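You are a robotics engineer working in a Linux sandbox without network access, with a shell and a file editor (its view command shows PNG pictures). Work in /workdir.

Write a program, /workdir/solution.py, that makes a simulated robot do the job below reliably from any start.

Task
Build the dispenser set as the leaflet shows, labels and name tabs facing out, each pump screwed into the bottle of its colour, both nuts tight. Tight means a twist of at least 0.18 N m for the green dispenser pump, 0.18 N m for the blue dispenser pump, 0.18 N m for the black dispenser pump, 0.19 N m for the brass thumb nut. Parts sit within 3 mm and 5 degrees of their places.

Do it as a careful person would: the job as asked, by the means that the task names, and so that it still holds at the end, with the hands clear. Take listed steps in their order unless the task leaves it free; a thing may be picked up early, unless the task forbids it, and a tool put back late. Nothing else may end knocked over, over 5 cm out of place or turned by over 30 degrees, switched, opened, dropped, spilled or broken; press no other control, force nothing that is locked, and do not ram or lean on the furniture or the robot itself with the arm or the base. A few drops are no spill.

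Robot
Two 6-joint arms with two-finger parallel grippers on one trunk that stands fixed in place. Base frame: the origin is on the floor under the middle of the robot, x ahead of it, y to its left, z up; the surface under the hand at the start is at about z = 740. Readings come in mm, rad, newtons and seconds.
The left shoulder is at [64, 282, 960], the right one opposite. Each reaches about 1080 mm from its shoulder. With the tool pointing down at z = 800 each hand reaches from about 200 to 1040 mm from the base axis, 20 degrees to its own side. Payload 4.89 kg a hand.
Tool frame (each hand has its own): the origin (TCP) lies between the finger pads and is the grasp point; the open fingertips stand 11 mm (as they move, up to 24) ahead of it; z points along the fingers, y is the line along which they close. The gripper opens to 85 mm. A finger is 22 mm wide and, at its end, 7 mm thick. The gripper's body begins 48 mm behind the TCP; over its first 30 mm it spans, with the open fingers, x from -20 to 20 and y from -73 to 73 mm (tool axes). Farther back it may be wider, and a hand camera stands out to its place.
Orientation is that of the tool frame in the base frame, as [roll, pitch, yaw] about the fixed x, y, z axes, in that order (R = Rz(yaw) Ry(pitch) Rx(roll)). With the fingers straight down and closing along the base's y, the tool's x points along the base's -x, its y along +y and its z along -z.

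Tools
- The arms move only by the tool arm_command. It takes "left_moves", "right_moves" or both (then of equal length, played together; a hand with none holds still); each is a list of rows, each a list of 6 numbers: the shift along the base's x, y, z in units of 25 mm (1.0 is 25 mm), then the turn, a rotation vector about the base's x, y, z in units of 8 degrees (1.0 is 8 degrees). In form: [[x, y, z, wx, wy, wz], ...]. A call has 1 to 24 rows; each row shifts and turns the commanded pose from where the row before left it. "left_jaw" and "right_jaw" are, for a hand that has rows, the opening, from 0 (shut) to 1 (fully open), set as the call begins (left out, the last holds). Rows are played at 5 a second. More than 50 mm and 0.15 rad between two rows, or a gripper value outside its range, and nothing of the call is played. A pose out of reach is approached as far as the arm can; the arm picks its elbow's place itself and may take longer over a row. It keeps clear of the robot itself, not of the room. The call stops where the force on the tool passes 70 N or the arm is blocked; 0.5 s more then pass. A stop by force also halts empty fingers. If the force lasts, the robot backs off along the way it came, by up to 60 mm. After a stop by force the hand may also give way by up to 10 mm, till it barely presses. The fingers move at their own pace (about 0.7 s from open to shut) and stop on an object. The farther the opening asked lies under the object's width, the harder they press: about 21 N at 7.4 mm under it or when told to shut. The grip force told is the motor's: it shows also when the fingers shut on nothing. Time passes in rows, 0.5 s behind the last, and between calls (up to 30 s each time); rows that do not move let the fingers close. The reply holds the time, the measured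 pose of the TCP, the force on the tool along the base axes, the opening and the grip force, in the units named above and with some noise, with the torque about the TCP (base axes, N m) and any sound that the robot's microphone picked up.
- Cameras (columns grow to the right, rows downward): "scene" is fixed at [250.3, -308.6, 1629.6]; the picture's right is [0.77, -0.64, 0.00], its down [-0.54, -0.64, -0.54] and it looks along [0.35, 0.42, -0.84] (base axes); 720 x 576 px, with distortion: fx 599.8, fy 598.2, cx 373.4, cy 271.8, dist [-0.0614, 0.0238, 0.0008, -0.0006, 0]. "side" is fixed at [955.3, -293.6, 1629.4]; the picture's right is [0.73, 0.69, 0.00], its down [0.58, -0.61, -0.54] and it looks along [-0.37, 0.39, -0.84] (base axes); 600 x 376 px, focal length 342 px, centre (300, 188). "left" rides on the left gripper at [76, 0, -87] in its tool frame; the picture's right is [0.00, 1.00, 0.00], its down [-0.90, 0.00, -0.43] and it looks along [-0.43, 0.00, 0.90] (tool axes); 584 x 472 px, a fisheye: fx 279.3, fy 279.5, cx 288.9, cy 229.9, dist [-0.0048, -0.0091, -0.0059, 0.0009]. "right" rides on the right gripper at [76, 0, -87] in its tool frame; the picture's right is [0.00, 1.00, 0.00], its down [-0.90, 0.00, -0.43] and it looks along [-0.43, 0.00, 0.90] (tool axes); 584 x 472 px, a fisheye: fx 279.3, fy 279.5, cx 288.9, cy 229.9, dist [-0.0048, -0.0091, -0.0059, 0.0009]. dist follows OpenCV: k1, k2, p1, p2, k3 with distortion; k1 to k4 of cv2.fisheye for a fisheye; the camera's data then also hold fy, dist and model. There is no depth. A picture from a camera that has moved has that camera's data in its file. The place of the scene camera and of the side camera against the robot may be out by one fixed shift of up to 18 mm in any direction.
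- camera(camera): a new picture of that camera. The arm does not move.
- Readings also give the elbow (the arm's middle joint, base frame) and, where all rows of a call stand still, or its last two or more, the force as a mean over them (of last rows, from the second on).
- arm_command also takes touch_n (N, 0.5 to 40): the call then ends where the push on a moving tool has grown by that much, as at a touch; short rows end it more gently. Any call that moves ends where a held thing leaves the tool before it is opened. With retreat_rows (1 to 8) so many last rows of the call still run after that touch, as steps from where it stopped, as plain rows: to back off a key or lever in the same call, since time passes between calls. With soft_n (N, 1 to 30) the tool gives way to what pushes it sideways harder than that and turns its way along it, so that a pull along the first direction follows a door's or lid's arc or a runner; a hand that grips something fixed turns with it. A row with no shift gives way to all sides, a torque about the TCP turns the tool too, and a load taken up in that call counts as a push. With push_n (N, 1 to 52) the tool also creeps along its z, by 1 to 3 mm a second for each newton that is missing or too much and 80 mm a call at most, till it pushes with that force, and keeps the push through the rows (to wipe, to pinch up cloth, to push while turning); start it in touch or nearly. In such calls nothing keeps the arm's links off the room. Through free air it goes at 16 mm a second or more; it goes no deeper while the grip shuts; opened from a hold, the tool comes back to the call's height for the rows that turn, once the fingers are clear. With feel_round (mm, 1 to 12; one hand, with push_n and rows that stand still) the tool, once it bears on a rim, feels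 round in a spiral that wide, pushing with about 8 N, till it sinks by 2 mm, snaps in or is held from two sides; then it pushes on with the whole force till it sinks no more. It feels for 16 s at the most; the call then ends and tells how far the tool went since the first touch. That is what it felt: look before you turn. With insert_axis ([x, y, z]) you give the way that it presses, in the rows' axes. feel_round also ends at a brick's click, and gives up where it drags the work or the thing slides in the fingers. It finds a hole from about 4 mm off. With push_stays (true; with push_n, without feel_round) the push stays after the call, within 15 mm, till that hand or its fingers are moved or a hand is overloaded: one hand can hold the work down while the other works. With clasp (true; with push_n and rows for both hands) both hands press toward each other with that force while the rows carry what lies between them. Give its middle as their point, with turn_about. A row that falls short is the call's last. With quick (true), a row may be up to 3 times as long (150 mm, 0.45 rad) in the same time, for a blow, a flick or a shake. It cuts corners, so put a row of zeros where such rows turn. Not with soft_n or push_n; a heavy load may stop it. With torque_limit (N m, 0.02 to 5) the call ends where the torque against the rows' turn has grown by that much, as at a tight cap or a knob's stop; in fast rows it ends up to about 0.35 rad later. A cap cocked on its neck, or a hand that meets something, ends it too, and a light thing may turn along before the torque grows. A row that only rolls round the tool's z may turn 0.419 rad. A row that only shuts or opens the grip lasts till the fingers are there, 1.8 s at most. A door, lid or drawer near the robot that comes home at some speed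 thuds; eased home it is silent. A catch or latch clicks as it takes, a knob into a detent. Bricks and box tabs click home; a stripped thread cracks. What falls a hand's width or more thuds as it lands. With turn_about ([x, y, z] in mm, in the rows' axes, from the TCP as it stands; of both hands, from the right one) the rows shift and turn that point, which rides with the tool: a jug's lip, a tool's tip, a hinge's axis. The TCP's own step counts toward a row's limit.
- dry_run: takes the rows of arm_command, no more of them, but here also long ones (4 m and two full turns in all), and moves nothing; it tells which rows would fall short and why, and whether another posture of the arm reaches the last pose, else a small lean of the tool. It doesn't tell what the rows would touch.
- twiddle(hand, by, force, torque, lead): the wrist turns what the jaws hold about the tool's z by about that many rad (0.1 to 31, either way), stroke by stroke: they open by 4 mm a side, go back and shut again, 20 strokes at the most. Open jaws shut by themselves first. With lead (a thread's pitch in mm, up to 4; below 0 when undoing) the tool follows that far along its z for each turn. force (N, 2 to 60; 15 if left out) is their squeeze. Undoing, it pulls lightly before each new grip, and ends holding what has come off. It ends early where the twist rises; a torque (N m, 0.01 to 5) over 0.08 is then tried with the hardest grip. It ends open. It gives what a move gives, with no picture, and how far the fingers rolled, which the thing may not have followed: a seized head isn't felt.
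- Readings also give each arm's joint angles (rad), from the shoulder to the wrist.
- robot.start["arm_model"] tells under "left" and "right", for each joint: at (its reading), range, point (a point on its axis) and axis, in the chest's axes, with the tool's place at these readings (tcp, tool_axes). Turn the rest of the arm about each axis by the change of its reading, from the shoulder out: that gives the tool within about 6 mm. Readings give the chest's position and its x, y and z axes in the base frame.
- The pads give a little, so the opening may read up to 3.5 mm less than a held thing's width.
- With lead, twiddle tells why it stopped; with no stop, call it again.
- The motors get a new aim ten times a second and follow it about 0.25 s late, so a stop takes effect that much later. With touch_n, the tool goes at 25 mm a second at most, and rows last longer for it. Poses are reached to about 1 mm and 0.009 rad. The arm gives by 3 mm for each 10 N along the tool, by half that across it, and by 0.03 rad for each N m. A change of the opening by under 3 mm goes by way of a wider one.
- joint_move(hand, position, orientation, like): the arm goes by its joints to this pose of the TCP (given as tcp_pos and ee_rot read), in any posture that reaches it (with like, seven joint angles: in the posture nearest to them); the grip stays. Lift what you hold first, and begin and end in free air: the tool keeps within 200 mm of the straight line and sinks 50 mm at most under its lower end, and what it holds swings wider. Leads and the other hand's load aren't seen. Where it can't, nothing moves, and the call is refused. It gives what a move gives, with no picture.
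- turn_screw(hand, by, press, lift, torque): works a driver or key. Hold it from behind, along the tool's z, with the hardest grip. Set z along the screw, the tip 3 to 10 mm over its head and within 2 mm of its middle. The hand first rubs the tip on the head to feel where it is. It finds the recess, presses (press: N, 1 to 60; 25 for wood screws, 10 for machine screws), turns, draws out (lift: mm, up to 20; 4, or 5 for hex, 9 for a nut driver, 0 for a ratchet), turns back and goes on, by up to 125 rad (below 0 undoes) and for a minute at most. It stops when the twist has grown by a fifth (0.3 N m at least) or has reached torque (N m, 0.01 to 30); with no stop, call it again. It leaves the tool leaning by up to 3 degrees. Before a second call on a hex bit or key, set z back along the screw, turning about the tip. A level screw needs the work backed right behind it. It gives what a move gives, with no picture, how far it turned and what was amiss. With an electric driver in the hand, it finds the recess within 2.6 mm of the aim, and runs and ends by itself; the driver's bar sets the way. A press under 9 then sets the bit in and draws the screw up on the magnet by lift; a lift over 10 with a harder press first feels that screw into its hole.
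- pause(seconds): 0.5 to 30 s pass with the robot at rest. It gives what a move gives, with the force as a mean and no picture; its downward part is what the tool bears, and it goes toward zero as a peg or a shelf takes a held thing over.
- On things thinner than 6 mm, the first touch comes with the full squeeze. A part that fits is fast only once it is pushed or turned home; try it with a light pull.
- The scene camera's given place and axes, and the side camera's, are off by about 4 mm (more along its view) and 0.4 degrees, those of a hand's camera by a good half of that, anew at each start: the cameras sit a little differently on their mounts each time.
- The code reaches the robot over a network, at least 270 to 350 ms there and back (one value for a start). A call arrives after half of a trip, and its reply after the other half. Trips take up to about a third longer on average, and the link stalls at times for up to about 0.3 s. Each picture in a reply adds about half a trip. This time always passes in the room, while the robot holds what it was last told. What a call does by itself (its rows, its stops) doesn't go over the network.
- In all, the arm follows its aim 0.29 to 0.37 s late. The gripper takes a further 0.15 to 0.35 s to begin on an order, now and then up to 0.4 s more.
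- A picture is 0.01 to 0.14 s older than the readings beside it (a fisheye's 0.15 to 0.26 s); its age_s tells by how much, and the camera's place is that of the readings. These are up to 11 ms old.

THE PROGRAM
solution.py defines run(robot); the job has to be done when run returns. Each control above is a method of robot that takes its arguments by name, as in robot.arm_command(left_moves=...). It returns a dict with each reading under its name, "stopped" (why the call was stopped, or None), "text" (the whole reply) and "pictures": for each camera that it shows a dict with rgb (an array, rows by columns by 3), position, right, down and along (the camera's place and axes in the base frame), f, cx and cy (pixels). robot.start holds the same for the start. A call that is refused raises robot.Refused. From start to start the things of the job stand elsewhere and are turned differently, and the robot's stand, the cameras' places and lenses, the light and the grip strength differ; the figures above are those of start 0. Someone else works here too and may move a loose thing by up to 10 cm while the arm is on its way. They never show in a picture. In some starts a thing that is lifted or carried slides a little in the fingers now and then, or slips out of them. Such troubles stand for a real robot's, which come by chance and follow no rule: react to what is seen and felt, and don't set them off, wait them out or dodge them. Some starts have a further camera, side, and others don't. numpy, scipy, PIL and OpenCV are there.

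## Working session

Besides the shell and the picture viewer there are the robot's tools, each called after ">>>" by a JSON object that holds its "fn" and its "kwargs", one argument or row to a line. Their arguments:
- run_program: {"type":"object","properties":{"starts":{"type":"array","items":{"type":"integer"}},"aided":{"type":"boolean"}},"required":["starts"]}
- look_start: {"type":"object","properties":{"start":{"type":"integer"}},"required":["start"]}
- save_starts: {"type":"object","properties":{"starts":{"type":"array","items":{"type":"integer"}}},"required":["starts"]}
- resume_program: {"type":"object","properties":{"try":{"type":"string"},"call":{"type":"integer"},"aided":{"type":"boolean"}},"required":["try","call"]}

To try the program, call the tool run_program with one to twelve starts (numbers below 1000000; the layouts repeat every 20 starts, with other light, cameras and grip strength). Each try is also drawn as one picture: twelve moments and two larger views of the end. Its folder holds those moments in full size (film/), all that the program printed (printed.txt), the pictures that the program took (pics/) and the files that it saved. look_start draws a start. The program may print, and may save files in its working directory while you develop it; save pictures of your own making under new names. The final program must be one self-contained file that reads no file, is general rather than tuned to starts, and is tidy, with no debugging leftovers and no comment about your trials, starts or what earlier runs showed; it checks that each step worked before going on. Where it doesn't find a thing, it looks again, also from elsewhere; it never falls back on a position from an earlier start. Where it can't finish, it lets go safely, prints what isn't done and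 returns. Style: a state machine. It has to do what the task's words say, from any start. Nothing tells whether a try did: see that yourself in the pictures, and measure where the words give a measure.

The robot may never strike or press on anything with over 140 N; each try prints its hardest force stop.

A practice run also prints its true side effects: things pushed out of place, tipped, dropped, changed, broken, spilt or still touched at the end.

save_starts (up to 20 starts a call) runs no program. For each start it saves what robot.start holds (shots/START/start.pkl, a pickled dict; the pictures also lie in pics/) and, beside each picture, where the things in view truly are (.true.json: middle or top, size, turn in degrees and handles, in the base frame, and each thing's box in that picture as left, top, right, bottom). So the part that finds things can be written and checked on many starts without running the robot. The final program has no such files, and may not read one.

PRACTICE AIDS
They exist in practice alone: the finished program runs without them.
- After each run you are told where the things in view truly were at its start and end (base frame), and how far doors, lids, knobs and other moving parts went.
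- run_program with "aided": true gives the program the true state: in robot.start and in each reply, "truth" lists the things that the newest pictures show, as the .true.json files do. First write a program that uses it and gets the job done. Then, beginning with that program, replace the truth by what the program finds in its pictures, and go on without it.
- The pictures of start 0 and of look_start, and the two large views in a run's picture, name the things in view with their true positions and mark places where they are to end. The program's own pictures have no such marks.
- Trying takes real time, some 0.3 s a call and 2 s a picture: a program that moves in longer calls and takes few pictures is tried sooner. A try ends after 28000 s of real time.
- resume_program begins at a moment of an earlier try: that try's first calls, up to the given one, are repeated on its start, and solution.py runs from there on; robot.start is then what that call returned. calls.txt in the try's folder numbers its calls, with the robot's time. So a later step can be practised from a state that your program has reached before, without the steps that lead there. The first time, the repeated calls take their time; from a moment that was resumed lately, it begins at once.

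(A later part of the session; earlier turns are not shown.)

```bash
cd /workdir && cat dev/build dev/logged.py dev/hooks.py dev/mock.py dev/t13.py
```

```text
#!/bin/bash
cd /workdir
if [ "$1" = dev ]; then
printf "import sys; sys.path.insert(0,'/workdir/dev')\nimport logged\n$2\nrun=logged.run\n" > solution.py
else
cat src/*.py > solution.py
fi
python3 -c "import ast;ast.parse(open('solution.py').read())"
"""Development wrapper: the real Job, with a log. The truth is only written to the log."""
from core import *
import core,io,traceback
from rec import Rec
from aid import myname,tpose
SCREW=True; RESUME=None; HOOK=None; LIMIT=2400; SKIP=False
class Logged(Job):
    def __init__(s,robot):
        robot.start.setdefault('arm_model',pickle.load(open('/workdir/shots/6/start.pkl','rb'))['arm_model'])
        super().__init__(Rec(robot)); s.t0=time.time()
    def true(s,part,near):
        ts=[t for t in s.robot.now if myname(t["name"])==part.name or ('nut' in t['name'] and 'nut' in part.name)]
        return min(ts,key=lambda t:length(np.array(t['centre'])-near)) if ts else None
    def tell(s,w,part,pose):
        t=s.true(part,pose.p if pose else part.goal.p)
        s.robot.note('  BELIEF',w,part.name,pose,'| TRUE',t and (tpose(t),t['tilt']))
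    def step(s,state):
        s.robot.tag=f"{state.name} {s.part.name if s.part and state is not State.CHOOSE else ''}"
        s.robot.note('STATE',s.robot.tag,s.robot.last['time_s'],round(time.time()-s.t0),round(time.process_time()))
        s.dump(state)
        if time.time()-s.t0>LIMIT: print('WATCHDOG'); return State.END
        if state is State.SCREW and not SCREW: s.part.finished=True; s.reviewed=True; return State.CHOOSE
        try: return super().step(state)
        except (Setback,s.robot.Refused) as e: s.robot.note('SETBACK',e); print(f'#{s.robot.n}',end=' '); raise
    def dump(s,state):
        class P(pickle.Pickler):
            def persistent_id(_,o):
                if o is s.robot: return 'robot'
                if isinstance(o,View): return 'none'
                if isinstance(o,dict) and 'time_s' in o: return 'reply'
        b=io.BytesIO(); P(b).dump((state,vars(s)))
        with open('states.pkl','ab') as f: pickle.dump((s.robot.n,b.getvalue()),f)
    def resume(s,run,n):
        state,v=restore(run,n,s.robot); vars(s).update(v); s.t0=time.time(); s.robot.n=n
        s.dump=lambda st: None
        def first(): del s.survey,s.dump; s.cal(); return state
        s.survey=first
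    def cal(s): pickle.dump(dict(base=(s.bench.base.p,s.bench.base.R),left=s.arms[0].mount.error,right=s.arms[1].mount.error,offset=[a.offset for a in s.arms]),open('cal.pkl','wb'))
    def take_stock(s,views):
        s.robot.note('BASE',s.bench.base,round(Fit.last.quality,2),[a.mount.error for a in s.arms],[a.offset for a in s.arms]); s.cal()
        super().take_stock(views)
        keep=s.robot.now; s.robot.now=[t for P in s.robot.shots for t in P['truth'] or ()]
        for p in s.bench.parts: s.tell('stock m=%d'%p.measured,p,p.pose)
        s.robot.now=keep
    def guesses(s):
        g=super().guesses()
        if not SKIP: yield from g; return
        n0=len(s.robot.shots); lr=s.look_round; k=0
        def look_round(pt,d,*a):
            nonlocal k; k+=d>250
            if k>1: raise EOFError
            return lr(pt,d,*a)
        s.look_round=look_round
        try: yield from g
        except EOFError:
            p=s.part; t=s.true(p,p.last_seen); print('SKIP',p.name,t and (t['centre'],t['yaw'],t['tilt']))
            s.robot.tag='fallen '+p.name
            if t: lr(np.array(t['centre']),200,25,90)
            p.finished=True; p.pose=None; s.reviewed=True
            if isinstance(p,Bottle): s.bench.partner(p,Pump).finished=True
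            raise Setback('skipped')
        finally: del s.look_round
    def last_look(s,g):
        try: o=super().last_look(g)
        except Setback: s.tell('over-miss',s.part,s.part.pose); raise
        s.tell('over',s.part,o); return o
    def seen_in_set(s,p,v):
        o=super().seen_in_set(p,v); s.tell('set',p,o); return o
def restore(run,n,robot):
    with open(glob.glob(f'/workdir/runs/{run}*/states.pkl')[0],'rb') as f:
        got=None
        while f.peek(1):
            k,b=pickle.load(f)
            if k==n: got=b
    class U(pickle.Unpickler):
        def persistent_load(_,k): return {'robot':robot,'none':None,'reply':robot.start}[k]
    return U(io.BytesIO(got)).load()
def spy(j):
    fi=Fit.__init__
    def init(s,*a,**k): fi(s,*a,**k); Fit.last=s
    Fit.__init__=init
    def q(): f=Fit.last; return f'q {f.quality:.2f} {f.best_quality:.2f} n {f.expected:.0f}'
    m,h,t=core.measure,core.hold_in,j.tell
    def measure(p,g,v):
        o=m(p,g,v)
        if len(v)>1: j.tell('measure',p,o)
        return o
    def hold_in(v,p,hold):
        o=h(v,p,hold); j.tell('held'+(' SLID' if o is not hold else ''),p,v.tool@o); j.robot.note('  HOLDFIT',(v.tool@hold).step_to(Fit.last.pose),'EXP',v.tool@hold); return o
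    core.measure,core.hold_in=measure,hold_in
    Logged.tell0=Logged.tell
    Logged.tell=lambda s,w,p,pose: s.tell0(w+('' if 'stock' in w else ' '+q()),p,pose)
def run(robot):
    j=(HOOK or Logged)(robot); spy(j)
    if RESUME: j.resume(*RESUME)
    try: j.run()
    except Exception: traceback.print_exc(file=sys.stdout)
    print(f'calls {j.robot.n} real {time.time()-j.t0:.0f} cpu {time.process_time():.0f}')
"""Development only: drop parts on purpose to get pictures of fallen parts; test that threads stay tight."""
from logged import *
import logged,os,re,random
def start_no():
    m=re.search(r'start(\d+)',os.getcwd()); return int(m[1]) if m else None
def drop(s,rng):
    arm,part=s.arm,s.part
    tgt=s.transfer.target.shifted(max(part.entry+5,50)*Z)@s.hold.inv()
    hand=np.vstack([hand_balls(round(arm.opening)),balls(s.hold.at(part.skin),0)])
    tr=[arm.aim]+s.bench.route(arm,tgt,hand,s.bench.solids(part),0)
    poses=[p for a,b in zip(tr,tr[1:]) if length(a.step_to(b))>.01 for p in arm.line(a,b,150)]
    k=max(int(len(poses)*rng.uniform(.1,.9)),1); k0=max(k-2,0)
    if k0: arm.play(poses[:k0])
    s.robot.note('DROP',part.name,poses[k-1]@s.hold)
    arm.play(poses[k0:k+2],arm.opening+8)
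    raise Setback('dropped on purpose '+part.name)
class Data(Logged):
    def take_stock(s,v):
        super().take_stock(v); r=s.rng=random.Random(); P=s.bench.parts; k=r.randrange(3); bar=r.random()<.3
        s.drop={P[k].name,P[6+k].name,P[6+(k+1)%3].name}|{p.name for p in P[11:]+P[4:6]}|{p.name for p,q in ((P[3],bar),(P[10],r.random()<.6),(P[6+(k+2)%3],bar)) if q}
        s.reviewed=True
    def place(s):
        if s.part.name in s.drop: s.fell=s.part; drop(s,s.rng)
        return super().place()
    def find(s):
        p=s.part
        if getattr(s,'fell',None) is not p: return super().find()
        s.robot.tag='search '+p.name; s.look_round(np.r_[p.last_seen[:2],s.bench.table+40],280,35 if isinstance(p,Bottle) else 22,70)
        s.robot.now=[t for P in s.robot.shots[-3:] for t in P['truth'] if 'tilt' in t and t['centre'] not in getattr(s,'old',[])]
        t=s.true(p,p.last_seen); print('FELL',p.name,t and (t['centre'],t.get('yaw'),t['tilt']))
        s.robot.tag='fallen '+p.name
        if t: s.old=getattr(s,'old',[])+[t['centre']]; s.look_round(np.array(t['centre']),200,25,90)
        p.finished=True; p.pose=None
        return State.CHOOSE
    def step(s,state):
        if state is State.SCREW: s.part.finished=True; return State.CHOOSE
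        return super().step(state)
    def measure_bottles(s): pass
class Tight(Logged):
    def review(s):
        out=super().review()
        for p in s.bench.parts[4:9:2]:
            s.part=p; s.robot.note('STATE RETIGHT',p.name); arm=s.go_over_thread(); arm.look(); s.tell('before',p,p.pose)
            if isinstance(p,Pump): s.tell('before',s.bench.partner(p,Bottle),p.pose)
            s.take_thread(); ok=s.tighten(50); arm.grip(p.turning.opening); s.rise(); arm.look(); s.tell('after %s'%ok,p,p.pose)
            if isinstance(p,Pump): s.tell('after',s.bench.partner(p,Bottle),p.pose)
        return State.END
def mixed(robot):
    n=start_no(); print('cwd',os.getcwd()[-30:])
    return (Data if (n%2 if n is not None else random.random()<.5) else Tight)(robot)
class Nuts(Logged):
    def yaw(s):
        s.robot.camera(camera=s.arm.side); t=s.true(s.part,s.part.goal.p); return t and t.get('yaw')
    def tighten(s,room):
        tw=s.arm.twist; L=[]
        def twist(*a,**k):
            o=tw(*a,**k); L.append(f'{s.arm.torque:.2f}/{s.yaw()}/w{s.arm.opening:.1f}'); return o
        s.arm.twist=twist; y=s.yaw()
        try: return super().tighten(room)
        finally: del s.arm.twist; s.robot.note('TIGHTEN',s.part.name,f'z{s.arm.pose.p[2]:.1f} g{s.arm.reading("grip_force"):.0f}',y,*L)
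    def choose(s):
        if not s.bench.parts[5].finished: return super().choose()
        for p in s.bench.parts[4:6]:
            s.part=p; s.robot.note('STATE RETIGHT',p.name); arm=s.go_over_thread()
            s.take_thread(); ok=s.tighten(20); arm.grip(p.turning.opening); s.rise()
        return State.END
"""Kinematic mock: runs the whole state machine with truth for vision."""
from plan20 import *
import core
class MR:
    class Refused(Exception): pass
    def __init__(s,st):
        s.start=st; s.r={k:v for k,v in st.items() if k.startswith(('left','right'))}; s.r['stopped']=None; s.n=0; s.rows=0; s.pics=0
    def arm_command(s,**k):
        h='left' if 'left_moves' in k else 'right'; T=toolof(s.r,h); s.n+=1; j=s.job; a=j.arms[h=='right']; s.r=dict(s.r)
        assert len(k[h+'_moves'])<=24
        for r in np.array(k[h+'_moves']):
            s.rows+=1
            if length(r[:3])*25>50 or length(r[3:])*8>(24 if length(np.cross(unit(r[3:]),T.R[:,2]))<.03 else 8.59): print('   BIG ROW',r,j.st)
            T=T.turned(r[3:]*8).shifted(r[:3]*25); po=a.posture(T)
            if min(po.spare,po.fold)<3 or abs(po.roll)>174: print('   LIMIT',np.round(po[:4]),j.st)
        s.r['stopped']=None
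        if 'touch_n' in k and j.hold and T.p[2]<(j.transfer.target@j.hold.inv()).p[2]: T.p[2]=(j.transfer.target@j.hold.inv()).p[2]; s.r['stopped']='touch'
        s.r[h+'_tcp_pos']=T.p; s.r[h+'_ee_rot']=Rotation.from_matrix(T.R).as_euler('xyz')
        if h+'_jaw' in k:
            w=k[h+'_jaw']*85
            if j.st.startswith('PICK') and w==0: w=j.transfer.grasp.width
            if j.st.startswith(('SCREW','STRAI')): w=max(w,j.part.turning.width)
            s.r[h+'_width']=w
        return s.r
    def pause(s,seconds): s.n+=1; return s.r
class MJ(Job):
    def step(s,state):
        s.st=f"{state.name} {s.part.name if s.part else ''}"; t=time.time(); o=super().step(state)
        if time.time()-t>4: print('   SLOW',s.st,round(time.time()-t))
        if state.name=='PICK': s.out.append(s.part.name.split()[-1][:3]+f":{s.arm.side[0].upper()}{s.transfer.grasp.cost:.0f}"+'*'*int(length(s.transfer.target.p-s.part.set_on.p)>1))
        if state.name=='PLACE': s.T[s.part]=s.part.pose
        return o
    def find_base(s): return s.b
    def take_stock(s,views):
        T=truth(s.n); nuts=[t for t in T if 'nut' in t['name']]; nuts.sort(key=lambda t:length(t['centre']-s.bench.parts[4].goal.p)); s.T={}
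        for p in s.bench.parts:
            t=nuts.pop(0) if isinstance(p,Nut) else [t for t in T if myname(t['name'])==p.name][0]
            s.note(p,tpose(t)); p.measured=not isinstance(p,Bottle)
        s.tweak()
    def tweak(s): pass
    def seen_in_set(s,p,v): return p.pose
    def stroke(s):
        a=s.arm; l=a.posture(a.aim).roll+ROLL_LIMIT; need=s.part.thread+26*isinstance(s.part,Pump)-s.part.turned; a.twist(min(l,need)); return need<l
class FF:
    def __init__(s,e,g,*a,**k): s.pose=g; s.quality=s.best_quality=1; s.expected=100
core.Fit=FF; core.measure=lambda p,g,v:g; core.hold_in=lambda v,p,h:h; Arm.calibrate=lambda s,v:None
def look(s): s.robot.pics+=1; return 1
Arm.look=look
def go(n,cls=MJ):
    r=MR(pickle.load(open(f'shots/{n}/start.pkl','rb'))); j=cls(r); r.job=j; j.n=n; j.b=level(*BS[n],740); j.out=[]; t=time.time(); j.run()
    print(n,*j.out,r.n,r.rows,r.pics,f'{time.time()-t:.0f}s',flush=True)
if __name__=='__main__':
    for n in map(int,sys.argv[1:]): go(n)
from mock import *
def setup(n):
    r=MR(pickle.load(open(f'shots/{n}/start.pkl','rb'))); j=MJ(r); r.job=j; j.n=n; j.b=level(*BS[n],740); j.out=[]
    j.bench=Bench(j.b,j.arms); j.take_stock(None); return j
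if __name__=='__main__':
  for n in (0,19):
    j=setup(n); B=j.bench
    for p in B.parts: print(p.name, B.base.inv()@p.pose)
    for t in truth(n):
        if myname(t['name']) not in [p.name for p in B.parts] and 'nut' not in t['name']: print('  ',t['name'],np.array(t['centre'])-B.base.p,t.get('size'),t.get('yaw'))
```

```bash
cd /workdir && cat dev/f1.py dev/fal.py dev/rec.py; cat dev/lg dev/rng dev/cl; ls runs | tr '\n' ' '
```

```text
from fal import *
def fresh(d,n):
    j=d.state(n); b=Bench(j.bench.base,j.arms)
    for p,q in zip(b.parts,j.bench.parts):
        for k in 'pose measured last_seen stored_at seated turned tight finished'.split(): setattr(p,k,getattr(q,k))
    return b
if __name__=='__main__':
  ims=[];L=[]; kind=sys.argv[1]; w=int(sys.argv[2]); far=len(sys.argv)>5
  for d,name,vs,T in fallen(kind):
    b=fresh(d,vs[0].P['n']); p=next(q for q in b.parts if q.name==name); c=np.array(T['centre']); p.pose=None
    if far:
        g=[x for t,x in d.groups('search '+name)]
        if not g: continue
        vs=g[0]
    t0=time.time(); gr=disc(np.r_[(p.last_seen if far else c)[:2],b.table],160 if far else 70,p.grain); fs=convincing(tumbled(b,p,vs,gr)+standing(b,p,vs,gr))
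    pose=fs[0].pose if fs else None
    if pose and not far: p.pose=pose; pose=measure(b,p,vs)
    mid=(p.skin.min(0)+p.skin.max(0))/2*Z if not isinstance(p,Pump) else -44*Z
    print(d.run[9:],name[:9],T['centre'],T.get('yaw'),T['tilt'],'|',pose and ((pose.at(mid)-c).round(),round(pose.yaw),round(pose.tilt)),[round(x.best_quality,2) for x in fs[:1]],f'{time.time()-t0:.0f}s')
    ims.append(draw(vs[1],[(p.edges,pose)] if pose else [],box=(pose.at(p.core) if pose else T['centre'],w),s=int(sys.argv[3]))); L.append(f"{d.run[9:]} {name[:3]} t{T['tilt']}")
  mont(ims,int(sys.argv[4]),labels=L)
from ds import *
def fallen(kind=''):
    for f in sorted(glob.glob('/workdir/runs/01[2-9]_*/log.txt')):
        run=f.split('/')[3]
        if 'fallen' not in open(f).read(): continue
        d=DS(run)
        for t,vs in d.groups('fallen'):
            name=t[7:]
            if kind in name:
                ts=[t for v in vs for t in d.truths(v,name) if 'tilt' in t]; c=vs[1].pose.at(200*Z)
                if ts: yield d,name,vs,min(ts,key=lambda t:length((t['centre']-c)[:2]))
if __name__=='__main__':
    ims=[];L=[]; w=int(sys.argv[2])
    for d,name,vs,T in fallen(sys.argv[1]):
        for k in map(int,sys.argv[5]):
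            ims.append(draw(vs[k],box=(T['centre'],w),s=int(sys.argv[3]))); L.append(f"{d.run[9:]} {name[:3]} z{T['centre'][2]:.0f} t{T['tilt']}")
    mont(ims,int(sys.argv[4]),labels=L)
import pickle,time
class Rec:
    """Development wrapper: logs calls, keeps pictures with readings and truth."""
    def __init__(s,r):
        s.r=r; s.start=r.start; s.Refused=r.Refused; s.last=r.start; s.shots=[]; s.tag=''; s.n=0; s.log=open('log.txt','w'); s.T={}
        s._truth(r.start)
    def _truth(s,o):
        ts=o.get('truth') or []
        for t in ts: s.T[t['name']]=t
        s.now=ts
    def note(s,*a): print(f'#{s.n}',*a,file=s.log,flush=True)
    def __getattr__(s,name):
        def f(**k):
            o=getattr(s.r,name)(**k); s.n+=1; s._truth(o)
            if name=='camera':
                P=dict(o['pictures'][k['camera']]); P.update(cam=k['camera'],tag=s.tag,n=s.n,truth=o.get('truth'),read={a:b for a,b in s.last.items() if a not in('pictures','text','arm_model','truth')})
                P.pop('rgb'); s.shots.append(P)
                with open('meta.pkl','ab') as fh: pickle.dump(P,fh)
                s.note('  shot',len(s.shots)-1,k['camera'],s.tag)
            elif 'time_s' in o:
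                s.last=o
                hs=[h for h in('left','right') if h+'_moves' in k or k.get('hand')==h]
                extra={a:b for a,b in o.items() if not a.startswith(('left','right','chest','stopped')) and a not in('text','time_s','truth','pictures')}
                for h in hs:
                    s.note('  ',name[:3],h[0],len(k.get(h+'_moves',[])),{a:(round(b,2) if isinstance(b,float) else b) for a,b in k.items() if 'moves' not in a} or '',o[h+'_tcp_pos'],o[h+'_ee_rot'],'w',o[h+'_width'],'g',o[h+'_grip_force'],'F',o.get(h+'_mean force',o[h+'_wrist_force']),'T',o[h+'_ft_torque'],(o['stopped'] or '')[:150],extra or '')
                if not hs and extra: s.note('  ',name,extra)
            return o
        return f
    def save(s): pass
#!/bin/bash
d=/workdir/runs/$1_start$2; [ -d $d ] || d=$(ls -d /workdir/runs/$1* | head -1)
cat $d/log.txt | grep -v "pump head" | sed -E "s/the force on the tool changed by.*//; s/  */ /g; s/stopped in row ([0-9]+) \([a-z ]*\):/STOP\1/; s/dispenser //; s/ None$//; s/'//g; s/, /,/g; s/\.0([],])/\1/g; s/\[-?[23]\.[0-9]*,-?0[.0-9]*,/[/; s/(left|right)_jaw/jaw/; s/; the commanded.*//; s/push_n: [0-9]*,feel_round: [0-9.]*,insert_axis: .0,0,-1./FEEL/; s/the (left|right) tool went since the first touch/went/"
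#!/bin/bash
/workdir/dev/lg $1 $2 | awk -v a=$3 -v b=$4 '{n=substr($1,2)+0} n>=a && n<=b' | sed -E 's/arm //; s/ T \[[^]]*\]//; s/the torque grew.*//; s/BELIEF //; s/ yaw / /g; s/ tilt / t/g; s/ g ([0-9]+)\.[0-9]/ g\1/' | grep -v -E "STATE CHOOSE" | cut -c1-${5:-150}
#!/bin/bash
sed -E 's/np.float64//g; s/array//; s/\.0\b//g; s/[()]//g; s/  */ /g; s/\.,/,/g; s/, /,/g'
002_start6 003_start6 004_start6 005_start6 006_start26 007_start26 008_start26 009_start26 010_start1 010_start12 011_start102 011_start103 011_start104 011_start105 011_start107 011_start108 011_start109 011_start110 011_start112 011_start114 011_start117 011_start118 012_start200 012_start201 012_start207 012_start209 012_start212 012_start219 013_start222 013_start223 013_start224 013_start225 013_start226 013_start228 013_start230 013_start231 013_start233 013_start234 013_start236 013_start239 014_start212 014_start300 014_start301 014_start302 014_start303 014_start304 014_start305 014_start307 014_start309 014_start310 014_start311 014_start313 015_start103 015_start110 015_start209 015_start300 015_start302 015_start311 016_start309 
```

```bash
cd /workdir && cat dev/h1.py dev/ds.py; sed -n '/^def sightings/,/^def /p' src_v1/70_finding.py; grep -n "def lose" -A4 src_v1/40_parts.py; grep -h SLID runs/01[1-5]*/log.txt | wc -l
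```

```text
import re,glob,numpy as np,sys
np.set_printoptions(precision=1,suppress=True,linewidth=200)
rows=[]
for f in sorted(sum((glob.glob(f'/workdir/runs/{r}_*/log.txt') for r in sys.argv[1:]),[])):
    L=open(f).read().split('\n')
    for i,l in enumerate(L):
        m=re.match(r"#(\d+)\s+BELIEF held( SLID)? q (\S+) \S+ n (\d+) (.*?) \[.*TRUE \(\[(.*?)\] yaw (\S+) tilt \S+ (\d+)\)",l)
        if m:
            h=re.search(r"HOLDFIT \[(.*?)\] EXP \[(.*?)\] yaw (\S+)",L[i+1])
            fit=np.array(h[1].split(),float); e=np.array(h[2].split(','),float); t=np.array(m[6].split(','),float); a=np.radians(float(h[3]))
            d=t-e; d=np.array([d[0]*np.cos(a)+d[1]*np.sin(a),-d[0]*np.sin(a)+d[1]*np.cos(a),d[2]])
            rows.append((m[5].split()[-1],f.split('/')[3],m[1],bool(m[2]),float(m[3]),int(m[4]),fit,d,int(m[8]),m[5]))
for k in sorted(set(r[0] for r in rows)):
    R=[r for r in rows if r[0]==k]; F=np.array([r[6] for r in R]); D=np.array([r[7] for r in R]); mf=np.median(F,0); md=np.median(D,0)
    print(k,len(R),'fit med',mf,'mad',1.5*np.median(abs(F-mf),0),'true med',md,'q',np.percentile([r[4] for r in R],[5,50])*100,'n',np.percentile([r[5] for r in R],[5,50]))
    for r in R:
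        if r[3] or abs(r[6]-mf)[:3].max()>1.6 or abs(r[7]-md).max()>1.6 or r[8]>1: print('   ',r[1][:3],r[1][9:],r[2],r[9].split()[0],'SLID'*r[3],r[4],r[5],r[6],'T',r[7],r[8])
from core import *
from aid import myname,tpose
RUNS=['011_start%d'%s for s in (104,105,109,110,114,117,118)]
class DS:
    def __init__(s,run):
        s.run=run; s.S=load(run); c=pickle.load(open(f'/workdir/runs/{run}/cal.pkl','rb')); s.base=Pose(*c['base']); s.M={h:Mount() for h in('left','right')}
        for h in s.M: s.M[h].error=c[h]
        s.V={}; s.off=dict(zip(('left','right'),c.get('offset',(0,0))))
    def view(s,i):
        if i not in s.V: v=s.V[i]=mkview(s.S[i],s.M); v.i=i; v.tool=v.tool.shifted(s.off[v.P['cam']])
        return s.V[i]
    def tagged(s,tag): return [s.view(i) for i,P in enumerate(s.S) if P['tag'].startswith(tag)]
    def groups(s,tag=''):
        out=[]
        for i,P in enumerate(s.S):
            if out and out[-1][0]==P['tag'] and P['n']-s.S[i-1]['n']<7: out[-1][1].append(i)
            else: out.append((P['tag'],[i]))
        return [(t,[s.view(i) for i in g]) for t,g in out if t.startswith(tag)]
    def truths(s,v,name): return [t for t in v.P['truth'] if myname(t['name'])==name or ('nut' in name and 'nut' in t['name'])]
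    def true(s,v,name):
        tool=toolof(v.P['read'],v.P['cam']); ts=s.truths(v,name)
        return tpose(min(ts,key=lambda t:length(np.array(t['centre'])-tool.p))) if ts else None
    def state(s,n):
        """The job as it was at the last state that began by call n."""
        import logged
        ks=[]
        with open(f'/workdir/runs/{s.run}/states.pkl','rb') as f:
            while f.peek(1): ks.append(pickle.load(f)[0])
        class R: start=pickle.load(open('/workdir/shots/6/start.pkl','rb'))
        st,v=logged.restore(s.run,max(k for k in ks if k<=n),R); j=Job.__new__(Job); vars(j).update(v); return j
def sightings(bench, part, views):
    """Where the views seem to show a loose part, as fits, the most convincing first."""
    grid = bench.base.at(corners(*(np.arange(*span, part.grain) for span in WORK_AREA), [0]))
    taken = [solid.moved(other.pose) for other in bench.parts if other.pose and other is not part
             for solid in other.solids]
    fits = []
    for rest, yaws in part.rests:
        places = part.likely(grid, rest, views)
        for solid in taken:
            places = places[solid.distance(places + rest.at(part.core[0])) > 11]
        for guess in search(part.edges_at(rest)[::int(part.grain) // 2 + 1], places, rest, yaws, views, 0.6 * part.grain, 4):
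            near = [view for view in views if view.shows(guess.at(part.core[0]), 0.7 * part.grain)]
            turns = np.array([0, -0.5, 0.5]) * (yaws[1] - yaws[0]) if len(yaws) > 1 else [0]
            if len(near) > 1:
                tries = [fit_level(part, guess.turned(angle * Z), near) for angle in turns]
                fits.append(max(tries, key=lambda fit: fit.quality))
    return sorted((fit for fit in fits if fit.best_quality > 0.45), key=lambda fit: -fit.best_quality)


def measure(part, guess, views):
82:    def lose(self, where):
83-        self.pose, self.last_seen = None, where
84-        self.measured = self.seated = False
85-
86-
24
```

```bash
cd /workdir && python3 dev/h1.py 013 014 015 | dev/cl | cut -c1-130
```

```text
bar 27 fit med [-0.3 0.1 0.6 -0.1 0.1 -0.1] mad [0.3 0.3 0.3 0.1 0.3 0.1] true med [ 0.1 0. -0.1] q [75. 85.] n [ 96. 102.]
 014 313 193 locking SLID 0.82 114 [-0.6 0.1 -4.4 -0.1 0.1 -0.1] T [ 0.7 0.9 -5.4] 0
bottle 83 fit med [ 0.2 0.1 -0.3 0.1 -0.1 -0. ] mad [1.2 0.2 0.2 0.1 0.7 0. ] true med [-0. -0.2 0.2] q [ 92.4 100. ] n [26. 26.]
 013 223 99 black SLID 1 26 [-0.1 0.2 1.4 -0.1 1.4 -0. ] T [0.5 0.4 7.6] 0
 013 224 84 black 1 26 [-1.6 0. 0.5 -0. 1.5 0. ] T [-0.4 0. 4. ] 0
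 013 228 164 green SLID 1 26 [ 3.1 0.6 1.4 0.1 -0.9 -0.1] T [1. 0.5 4.2] 0
 013 231 164 green 1 26 [-1.5 0.3 1.1 0.2 0.2 -0. ] T [-0.9 -1.3 3.3] 0
 013 236 162 green 1 26 [ 2.3 0. -0.1 0.1 -1.2 0. ] T [ 0.5 -0.2 -0.4] 0
 013 239 88 black 1 26 [ 0.6 0.2 0.8 0. 0.5 -0. ] T [0.3 0.3 4.1] 0
 013 239 124 blue SLID 1 26 [-1.3 0.1 1.4 0.1 2. 0. ] T [-0.9 0.6 6.7] 0
 014 212 88 black 1 28 [-3. 0.4 0.7 0.2 1.1 0. ] T [-0.5 -0.2 0.4] 0
 014 300 84 black 1 26 [ 2.3 0.3 -0.3 0.2 -1.2 0. ] T [ 0.6 -0.2 0.2] 0
 014 300 122 blue SLID 1 26 [-1.4 -0. 1.3 0.1 -0.3 -0. ] T [-0.2 0.2 5.1] 0
 014 300 188 green 1 26 [-2. 0.1 0.1 0.1 1. -0. ] T [-0.9 -0.1 0.6] 0
 014 301 84 black 0.88 26 [-1.4 -0.4 -0.2 -0.1 0.9 0. ] T [ 0.2 -0.2 -0.1] 0
 014 303 143 blue 1 26 [ 2.3 0.2 -0.2 0.2 -1.4 0. ] T [-0.5 -0.2 0. ] 0
 014 303 185 green 1 26 [ 2.3 0.4 -0.1 0. -1.1 -0. ] T [0.6 0.1 1. ] 0
 014 310 84 black 0.96 26 [-2.2 0.2 -0.1 0.1 1.4 -0. ] T [-0.1 -0.6 1.1] 0
 015 209 123 blue 1 26 [-2.2 0. -0. 0.1 1.2 -0. ] T [-0.9 0.4 0.7] 0
 015 300 83 black SLID 1 26 [ 1.9 0.4 1.4 -0.1 0.2 -0.1] T [ 0.5 -0.4 3.6] 0
 015 300 121 blue 1 26 [-2. 0.1 -0.2 0. 1.1 0. ] T [-0.3 0.4 -0.3] 0
 015 300 187 green 1 26 [-1.7 0.2 1.1 -0. 0.3 0. ] T [-0. 0.5 3.6] 0
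nut 44 fit med [ 0.1 0. 0.1 0. -0.2 0. ] mad [0.7 0.3 0.8 0. 0.5 0. ] true med [-0.2 -0.1 0.2] q [100. 100.] n [18. 19.]
 013 230 275 right 1 21 [ 0.1 -0.4 0.4 -0.1 -0.2 0. ] T [ 0.1 -0.4 4.5] 179
 014 300 335 right SLID 1 19 [-0.8 0.3 -3. -0. 1.8 0. ] T [-0.8 0.5 -2.4] 0
 014 302 216 left 1 19 [-1.8 0.3 0.3 0. -0.3 -0. ] T [-1.2 0.5 0.7] 0
 015 300 150 left 1 22 [ 1.4 0.1 -1.5 0.1 1. 0. ] T [-0.3 -0. -0.4] 1
 015 302 213 left 1 19 [-1.6 0.3 0.7 0. -0.8 0. ] T [-1.2 -0.2 -0.4] 1
pump 60 fit med [-0.5 0. 0.8 0. -0.8 0. ] mad [0.5 0.1 0.6 0.2 0.4 0.1] true med [-0.1 -0.1 0.3] q [75. 84.] n [45. 57.]
 013 223 328 black 0.88 57 [-0.7 0.6 2.3 0. -0.8 0. ] T [-0.5 -0. 2.9] 0
 013 223 381 green 0.8 45 [-2.5 0.1 2.7 0.2 1. -0.1] T [-5.5 -0.1 0.8] 3
 013 223 455 green 0.8 45 [-2.4 -0.1 2.5 0.3 1.1 0. ] T [-5.4 -0.5 0.7] 2
 013 223 515 green 0.73 45 [-3.2 0.1 2. 0. 1.2 0.1] T [-5.8 0.4 1.2] 3
 013 223 522 green 0.75 44 [-2.9 -0. 1.6 0. 1.2 -0. ] T [-5.4 -0.1 0.9] 2
 013 226 332 green 0.93 58 [-0.6 0.2 0.3 0.1 -1.6 0.1] T [-2.1 -0.5 0.7] 0
 013 230 425 green 0.82 56 [-2.1 -0. 2.5 0.2 -0.8 0.1] T [-2. -0.9 3. ] 1
 013 230 483 green 0.82 56 [-2.3 0.1 2.6 0.1 -0.8 0.1] T [-2.3 -0.9 3. ] 1
 013 230 491 green SLID 0.85 56 [-3.2 0. 5. 0.1 0.7 -0.3] T [-6.3 1.1 4.3] 3
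 014 212 417 black 0.82 55 [-0.8 -0. 0.5 0. -0.5 -0.1] T [-1.8 -0.2 0.4] 0
 014 311 357 blue SLID 0.89 54 [-0.6 0.4 3.8 -0. 1.8 0.1] T [-2.2 -1.2 3. ] 3
tab 47 fit med [ 0. 0.5 0.5 0.3 -0.1 0. ] mad [0. 0.8 0.5 0.8 0.1 0.1] true med [-0. 0.4 0.2] q [ 94.3 100. ] n [32. 32.]
 013 222 361 black 0.97 32 [ 0. -7.8 3.3 -7.6 -0.1 0.1] T [-0.2 -0.2 0.4] 0
 013 223 1160 black 0.95 32 [ 0. -3.7 1.4 -4. -0.1 0.1] T [-0.5 0.1 1. ] 0
 013 224 428 black 0.97 32 [ 0. -8.1 3.2 -7.6 -0.1 0.1] T [0.3 0.7 0.2] 0
 013 224 459 blue SLID 1 32 [ 0. 0.2 -2.4 1.8 -0.1 0.1] T [-0. 0.3 -3.2] 0
 013 225 374 black 0.97 32 [-0. -4.8 1.9 -5.1 0.1 -0.2] T [-0.5 0.4 0.2] 0
 013 226 396 black 0.97 32 [ 0. -3.8 1.6 -4.1 0. 0.2] T [0.3 0.5 0.3] 0
 013 228 422 black 0.97 32 [ 0. -7.4 3. -7.2 -0. 0.1] T [-0.3 0.8 0.2] 0
 013 230 819 black 0.97 32 [-0. -6.1 2.5 -6.1 0.1 -0.2] T [0.1 1.2 1.3] 0
 013 233 360 black 0.97 32 [-0. -5. 2.7 -5.5 0. 0. ] T [-0.6 0.4 0.2] 0
 013 234 417 black 0.97 34 [ 0. 2.1 -0.1 2.4 -0. 0.1] T [ 0.1 0.1 -0.1] 0
 013 236 360 black 0.96 32 [-0. -7.7 3.2 -7.3 0.1 0.1] T [-0.3 0.5 -0.2] 0
 014 300 690 black 0.97 32 [ 0. -6.9 2.3 -6.6 -0. -0.1] T [-0.5 0.1 -0.1] 0
 014 302 667 black 0.97 32 [ -0. -10.5 4.1 -8.7 0.1 0. ] T [0.3 1. 0.4] 0
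 014 304 643 black 0.97 32 [-0. -4.8 2.2 -5.4 0. -0. ] T [ 0.4 0.5 -0.1] 0
 014 307 453 black 0.97 32 [-0.1 -3.9 2. -4.5 0.2 -0.1] T [0.3 0.3 0.6] 0
 014 310 793 black 0.97 32 [-0.1 -6.4 3. -6.6 0.2 0. ] T [-0.5 -0.2 0.8] 0
trough 36 fit med [ 0.1 -0. -1.2 1.3 -0.6 0.1] mad [0.2 0.8 1.1 1.7 0.3 0.2] true med [ 0.1 0.4 -3. ] q [78.2 91.5] n [105. 108.5]
 013 222 331 drip 0.83 107 [ 0.2 0.5 -0.9 0.6 -0.6 0.1] T [ 0.6 -1.3 -2.8] 1
 013 223 686 drip SLID 0.81 106 [ 0.2 3.5 1.5 2.5 -0.6 -0.1] T [-0.4 4.8 -3. ] 11
 013 223 762 drip 0.85 105 [-0.4 1.5 -0.2 3.2 -0.3 -0.1] T [-0.3 1.7 -3.6] 8
 013 223 842 drip 0.94 105 [-0.2 1.7 -1. 4.8 -0.7 -0.4] T [-0.7 1.9 -4.3] 8
 013 223 917 drip 0.95 105 [-0.3 1.8 -0.9 5.2 -0.6 -0.4] T [-0.5 0.9 -3.6] 8
 013 223 1009 drip 0.93 105 [-0.3 1.8 -0.9 5.3 -0.6 -0.3] T [-0.7 1.3 -3.8] 8
 013 223 1092 drip SLID 0.92 111 [-0.4 1.2 -5.7 -0.7 -0.9 -0.6] T [-0.9 1.6 -7.4] 1
 013 223 1121 drip 0.97 105 [ 0.1 -0.2 -1.5 2.1 -0.3 -0.3] T [ 0.9 0.1 -1.4] 1
 013 225 338 drip 0.89 106 [-0.3 -1.8 -0.1 -5.8 -0.3 0.3] T [-1.2 -1.2 -2.5] 1
 013 230 692 drip SLID 0.88 106 [-0.1 0.5 2.4 -3.6 -0.2 0.3] T [0. 2.3 1.1] 1
 013 230 759 drip SLID 0.94 113 [ 0.5 2.9 -5.6 3.9 -1. -0.5] T [ 0. 2.6 -9.3] 5
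 014 301 416 drip 0.92 110 [ 0.4 -0.6 -2. 1.5 -1.3 0.2] T [-0. -0.6 -4.9] 1
 014 301 481 drip 0.96 109 [ 0.3 1.1 0.1 -1.7 -0.2 -0.7] T [ 0.4 2.1 -2.3] 4
 014 302 639 drip 0.93 105 [-0. -1.7 -0.6 -5.3 -0.5 0.1] T [ 0.5 -0. -1.6] 0
 014 303 422 drip SLID 0.95 110 [ 0.1 0. -1.7 1.7 -0.8 0.2] T [ 0.2 1. -3.6] 1
 014 304 615 drip SLID 0.94 109 [ 0.1 -1.2 -1.9 -4.9 -0.7 0.1] T [ 0.4 -0.5 -3.8] 1
 014 307 410 drip SLID 0.79 107 [ 0. 0.3 -2. -3.5 -0.3 0.5] T [ 1. -0. -3.4] 1
 014 310 601 drip SLID 0.95 109 [ 0.2 -0.1 -2.9 2.3 -0.5 -0.3] T [ 0.9 1.4 -3.2] 1
 014 310 673 drip 0.94 109 [-0.1 -0.1 0.1 0.9 0.2 -0.2] T [-0. 2.1 0.3] 0
 014 310 738 drip 0.95 109 [-0.1 1.4 0.3 2.9 -0.4 0.2] T [-0.3 1.6 -0.8] 1
 014 311 414 drip SLID 0.73 109 [ 0.5 -1.1 -2.9 0.2 -1.5 0.1] T [ 0. -0.9 -4.9] 2
```

```bash
cd /workdir && sed -n '/^def measure/,/^def hold_in/p' src_v1/70_finding.py; cat dev/core.py | head -60; grep -h "BELIEF over" runs/01[3-5]*/log.txt | awk '{k=$(8)" "$(9); print $3,$5,$(10)}' | sort | awk '{a[$1" "$3]=a[$1" "$3]" "$2} END{for(k in a) print k, substr(a[k],1,70)}'
```

```text
def measure(part, guess, views):
    """The pose of a part from close views of it, or None if they don't show it near the guess."""
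    fit = fit_level(part, guess, views, (10, 7, 4, 2.5, 2))
    free = fit_free(part, fit.pose, views)
    if free.quality > fit.quality + 0.12:
        fit = free
    if fit.best_quality < 0.6 or fit.doubt[:2].max() > 1.5:
        return None
    return part.right_way_round(fit.pose, views)


def hold_in(view, part, hold):
import glob,pickle,sys,time
for _f in sorted(glob.glob('/workdir/src/*.py')): exec(compile(open(_f).read(),_f,'exec'))
from vw import load,mont
np.set_printoptions(precision=2,suppress=True,linewidth=160)
def toolof(r,h): return Pose(r[h+'_tcp_pos'],Rotation.from_euler('xyz',r[h+'_ee_rot']).as_matrix())
def mkview(P,M): 
    h=P['cam']; v=View(P,M[h],toolof(P['read'],h),P['read'][h+'_width']); v.P=P; return v
def disp(v): return np.clip(v.rgb*190,0,255).astype(np.uint8)
def draw(v,items=(),fits=(),box=None,s=2):
    im=disp(v); im[v.clear==0]=im[v.clear==0]//2+np.array([40,0,40],np.uint8)
    x0,y0=0,0
    if box is not None:
        c=v.project(np.array(box[0],float)); w=box[1]; x0,y0=int(c[0]-w),int(c[1]-w)
        im=cv2.warpAffine(im,np.float32([[1,0,-x0],[0,1,-y0]]),(2*w,2*w))
    im=cv2.resize(im,None,fx=s,fy=s,interpolation=cv2.INTER_CUBIC)
    def pt(p,c):
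        for u in p: cv2.circle(im,tuple(int(round(a)) for a in (u-[x0,y0]+.5)*s-.5),1 if s>1 else 0,c,-1)
    for e,pose in items:
        pt(v.project(pose.at(e.point[e.showing(pose.inv().at(v.pose.p))])),(255,0,0))
    for f in fits:
        for m in f.matches:
            if m.view is v: pt(m.target,(0,255,255))
    return im
def plane(v,o,a,b,w,h,res,oo=(0,0),sg=(1,1),step=10,gain=1):
    from cam import grid
    i,j=np.meshgrid((np.arange(int(w/res))*res-w/2),(np.arange(int(h/res))*res-h/2))
    P=np.array(o,float)+i[...,None]*np.array(a,float)+j[...,None]*np.array(b,float)
    return grid(sample(disp(v),v.project(P),cv2.INTER_CUBIC),w,h,res,step,gain,oo,sg)
over-miss nut  0.00 0.00 0.00 0.00
over name  0.94 0.96 0.96 0.96 0.96 0.98 0.98 0.98 0.98 0.98 0.98 0.98 0.98 0.98
over bottle  0.35 0.45 0.45 0.50 0.54 0.55 0.58 0.58 0.58 0.59 0.59 0.60 0.60 0.62
over pump  0.63 0.79 0.79 0.87 0.87 0.87 0.87 0.88 0.88 0.88 0.88 0.88 0.88 0.88
over-miss trough  0.75 0.76 0.76 0.76 0.77 0.77 0.78 0.78 0.78 0.86 0.86 0.89 0.98
over bar  0.88 0.89 0.91 0.91 0.91 0.91 0.92 0.92 0.92 0.92 0.92 0.92 0.93 0.93
over trough  0.72 0.81 0.82 0.89 0.90 0.90 0.91 0.91 0.94 0.95 0.95 0.96 0.96 0.96
over-miss bottle  0.15 0.30
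over nut  0.86 0.88 0.90 0.90 0.90 0.93 0.93 0.93 0.93 0.93 0.93 0.93 0.93 0.93
over-miss name  0.47 0.63
```

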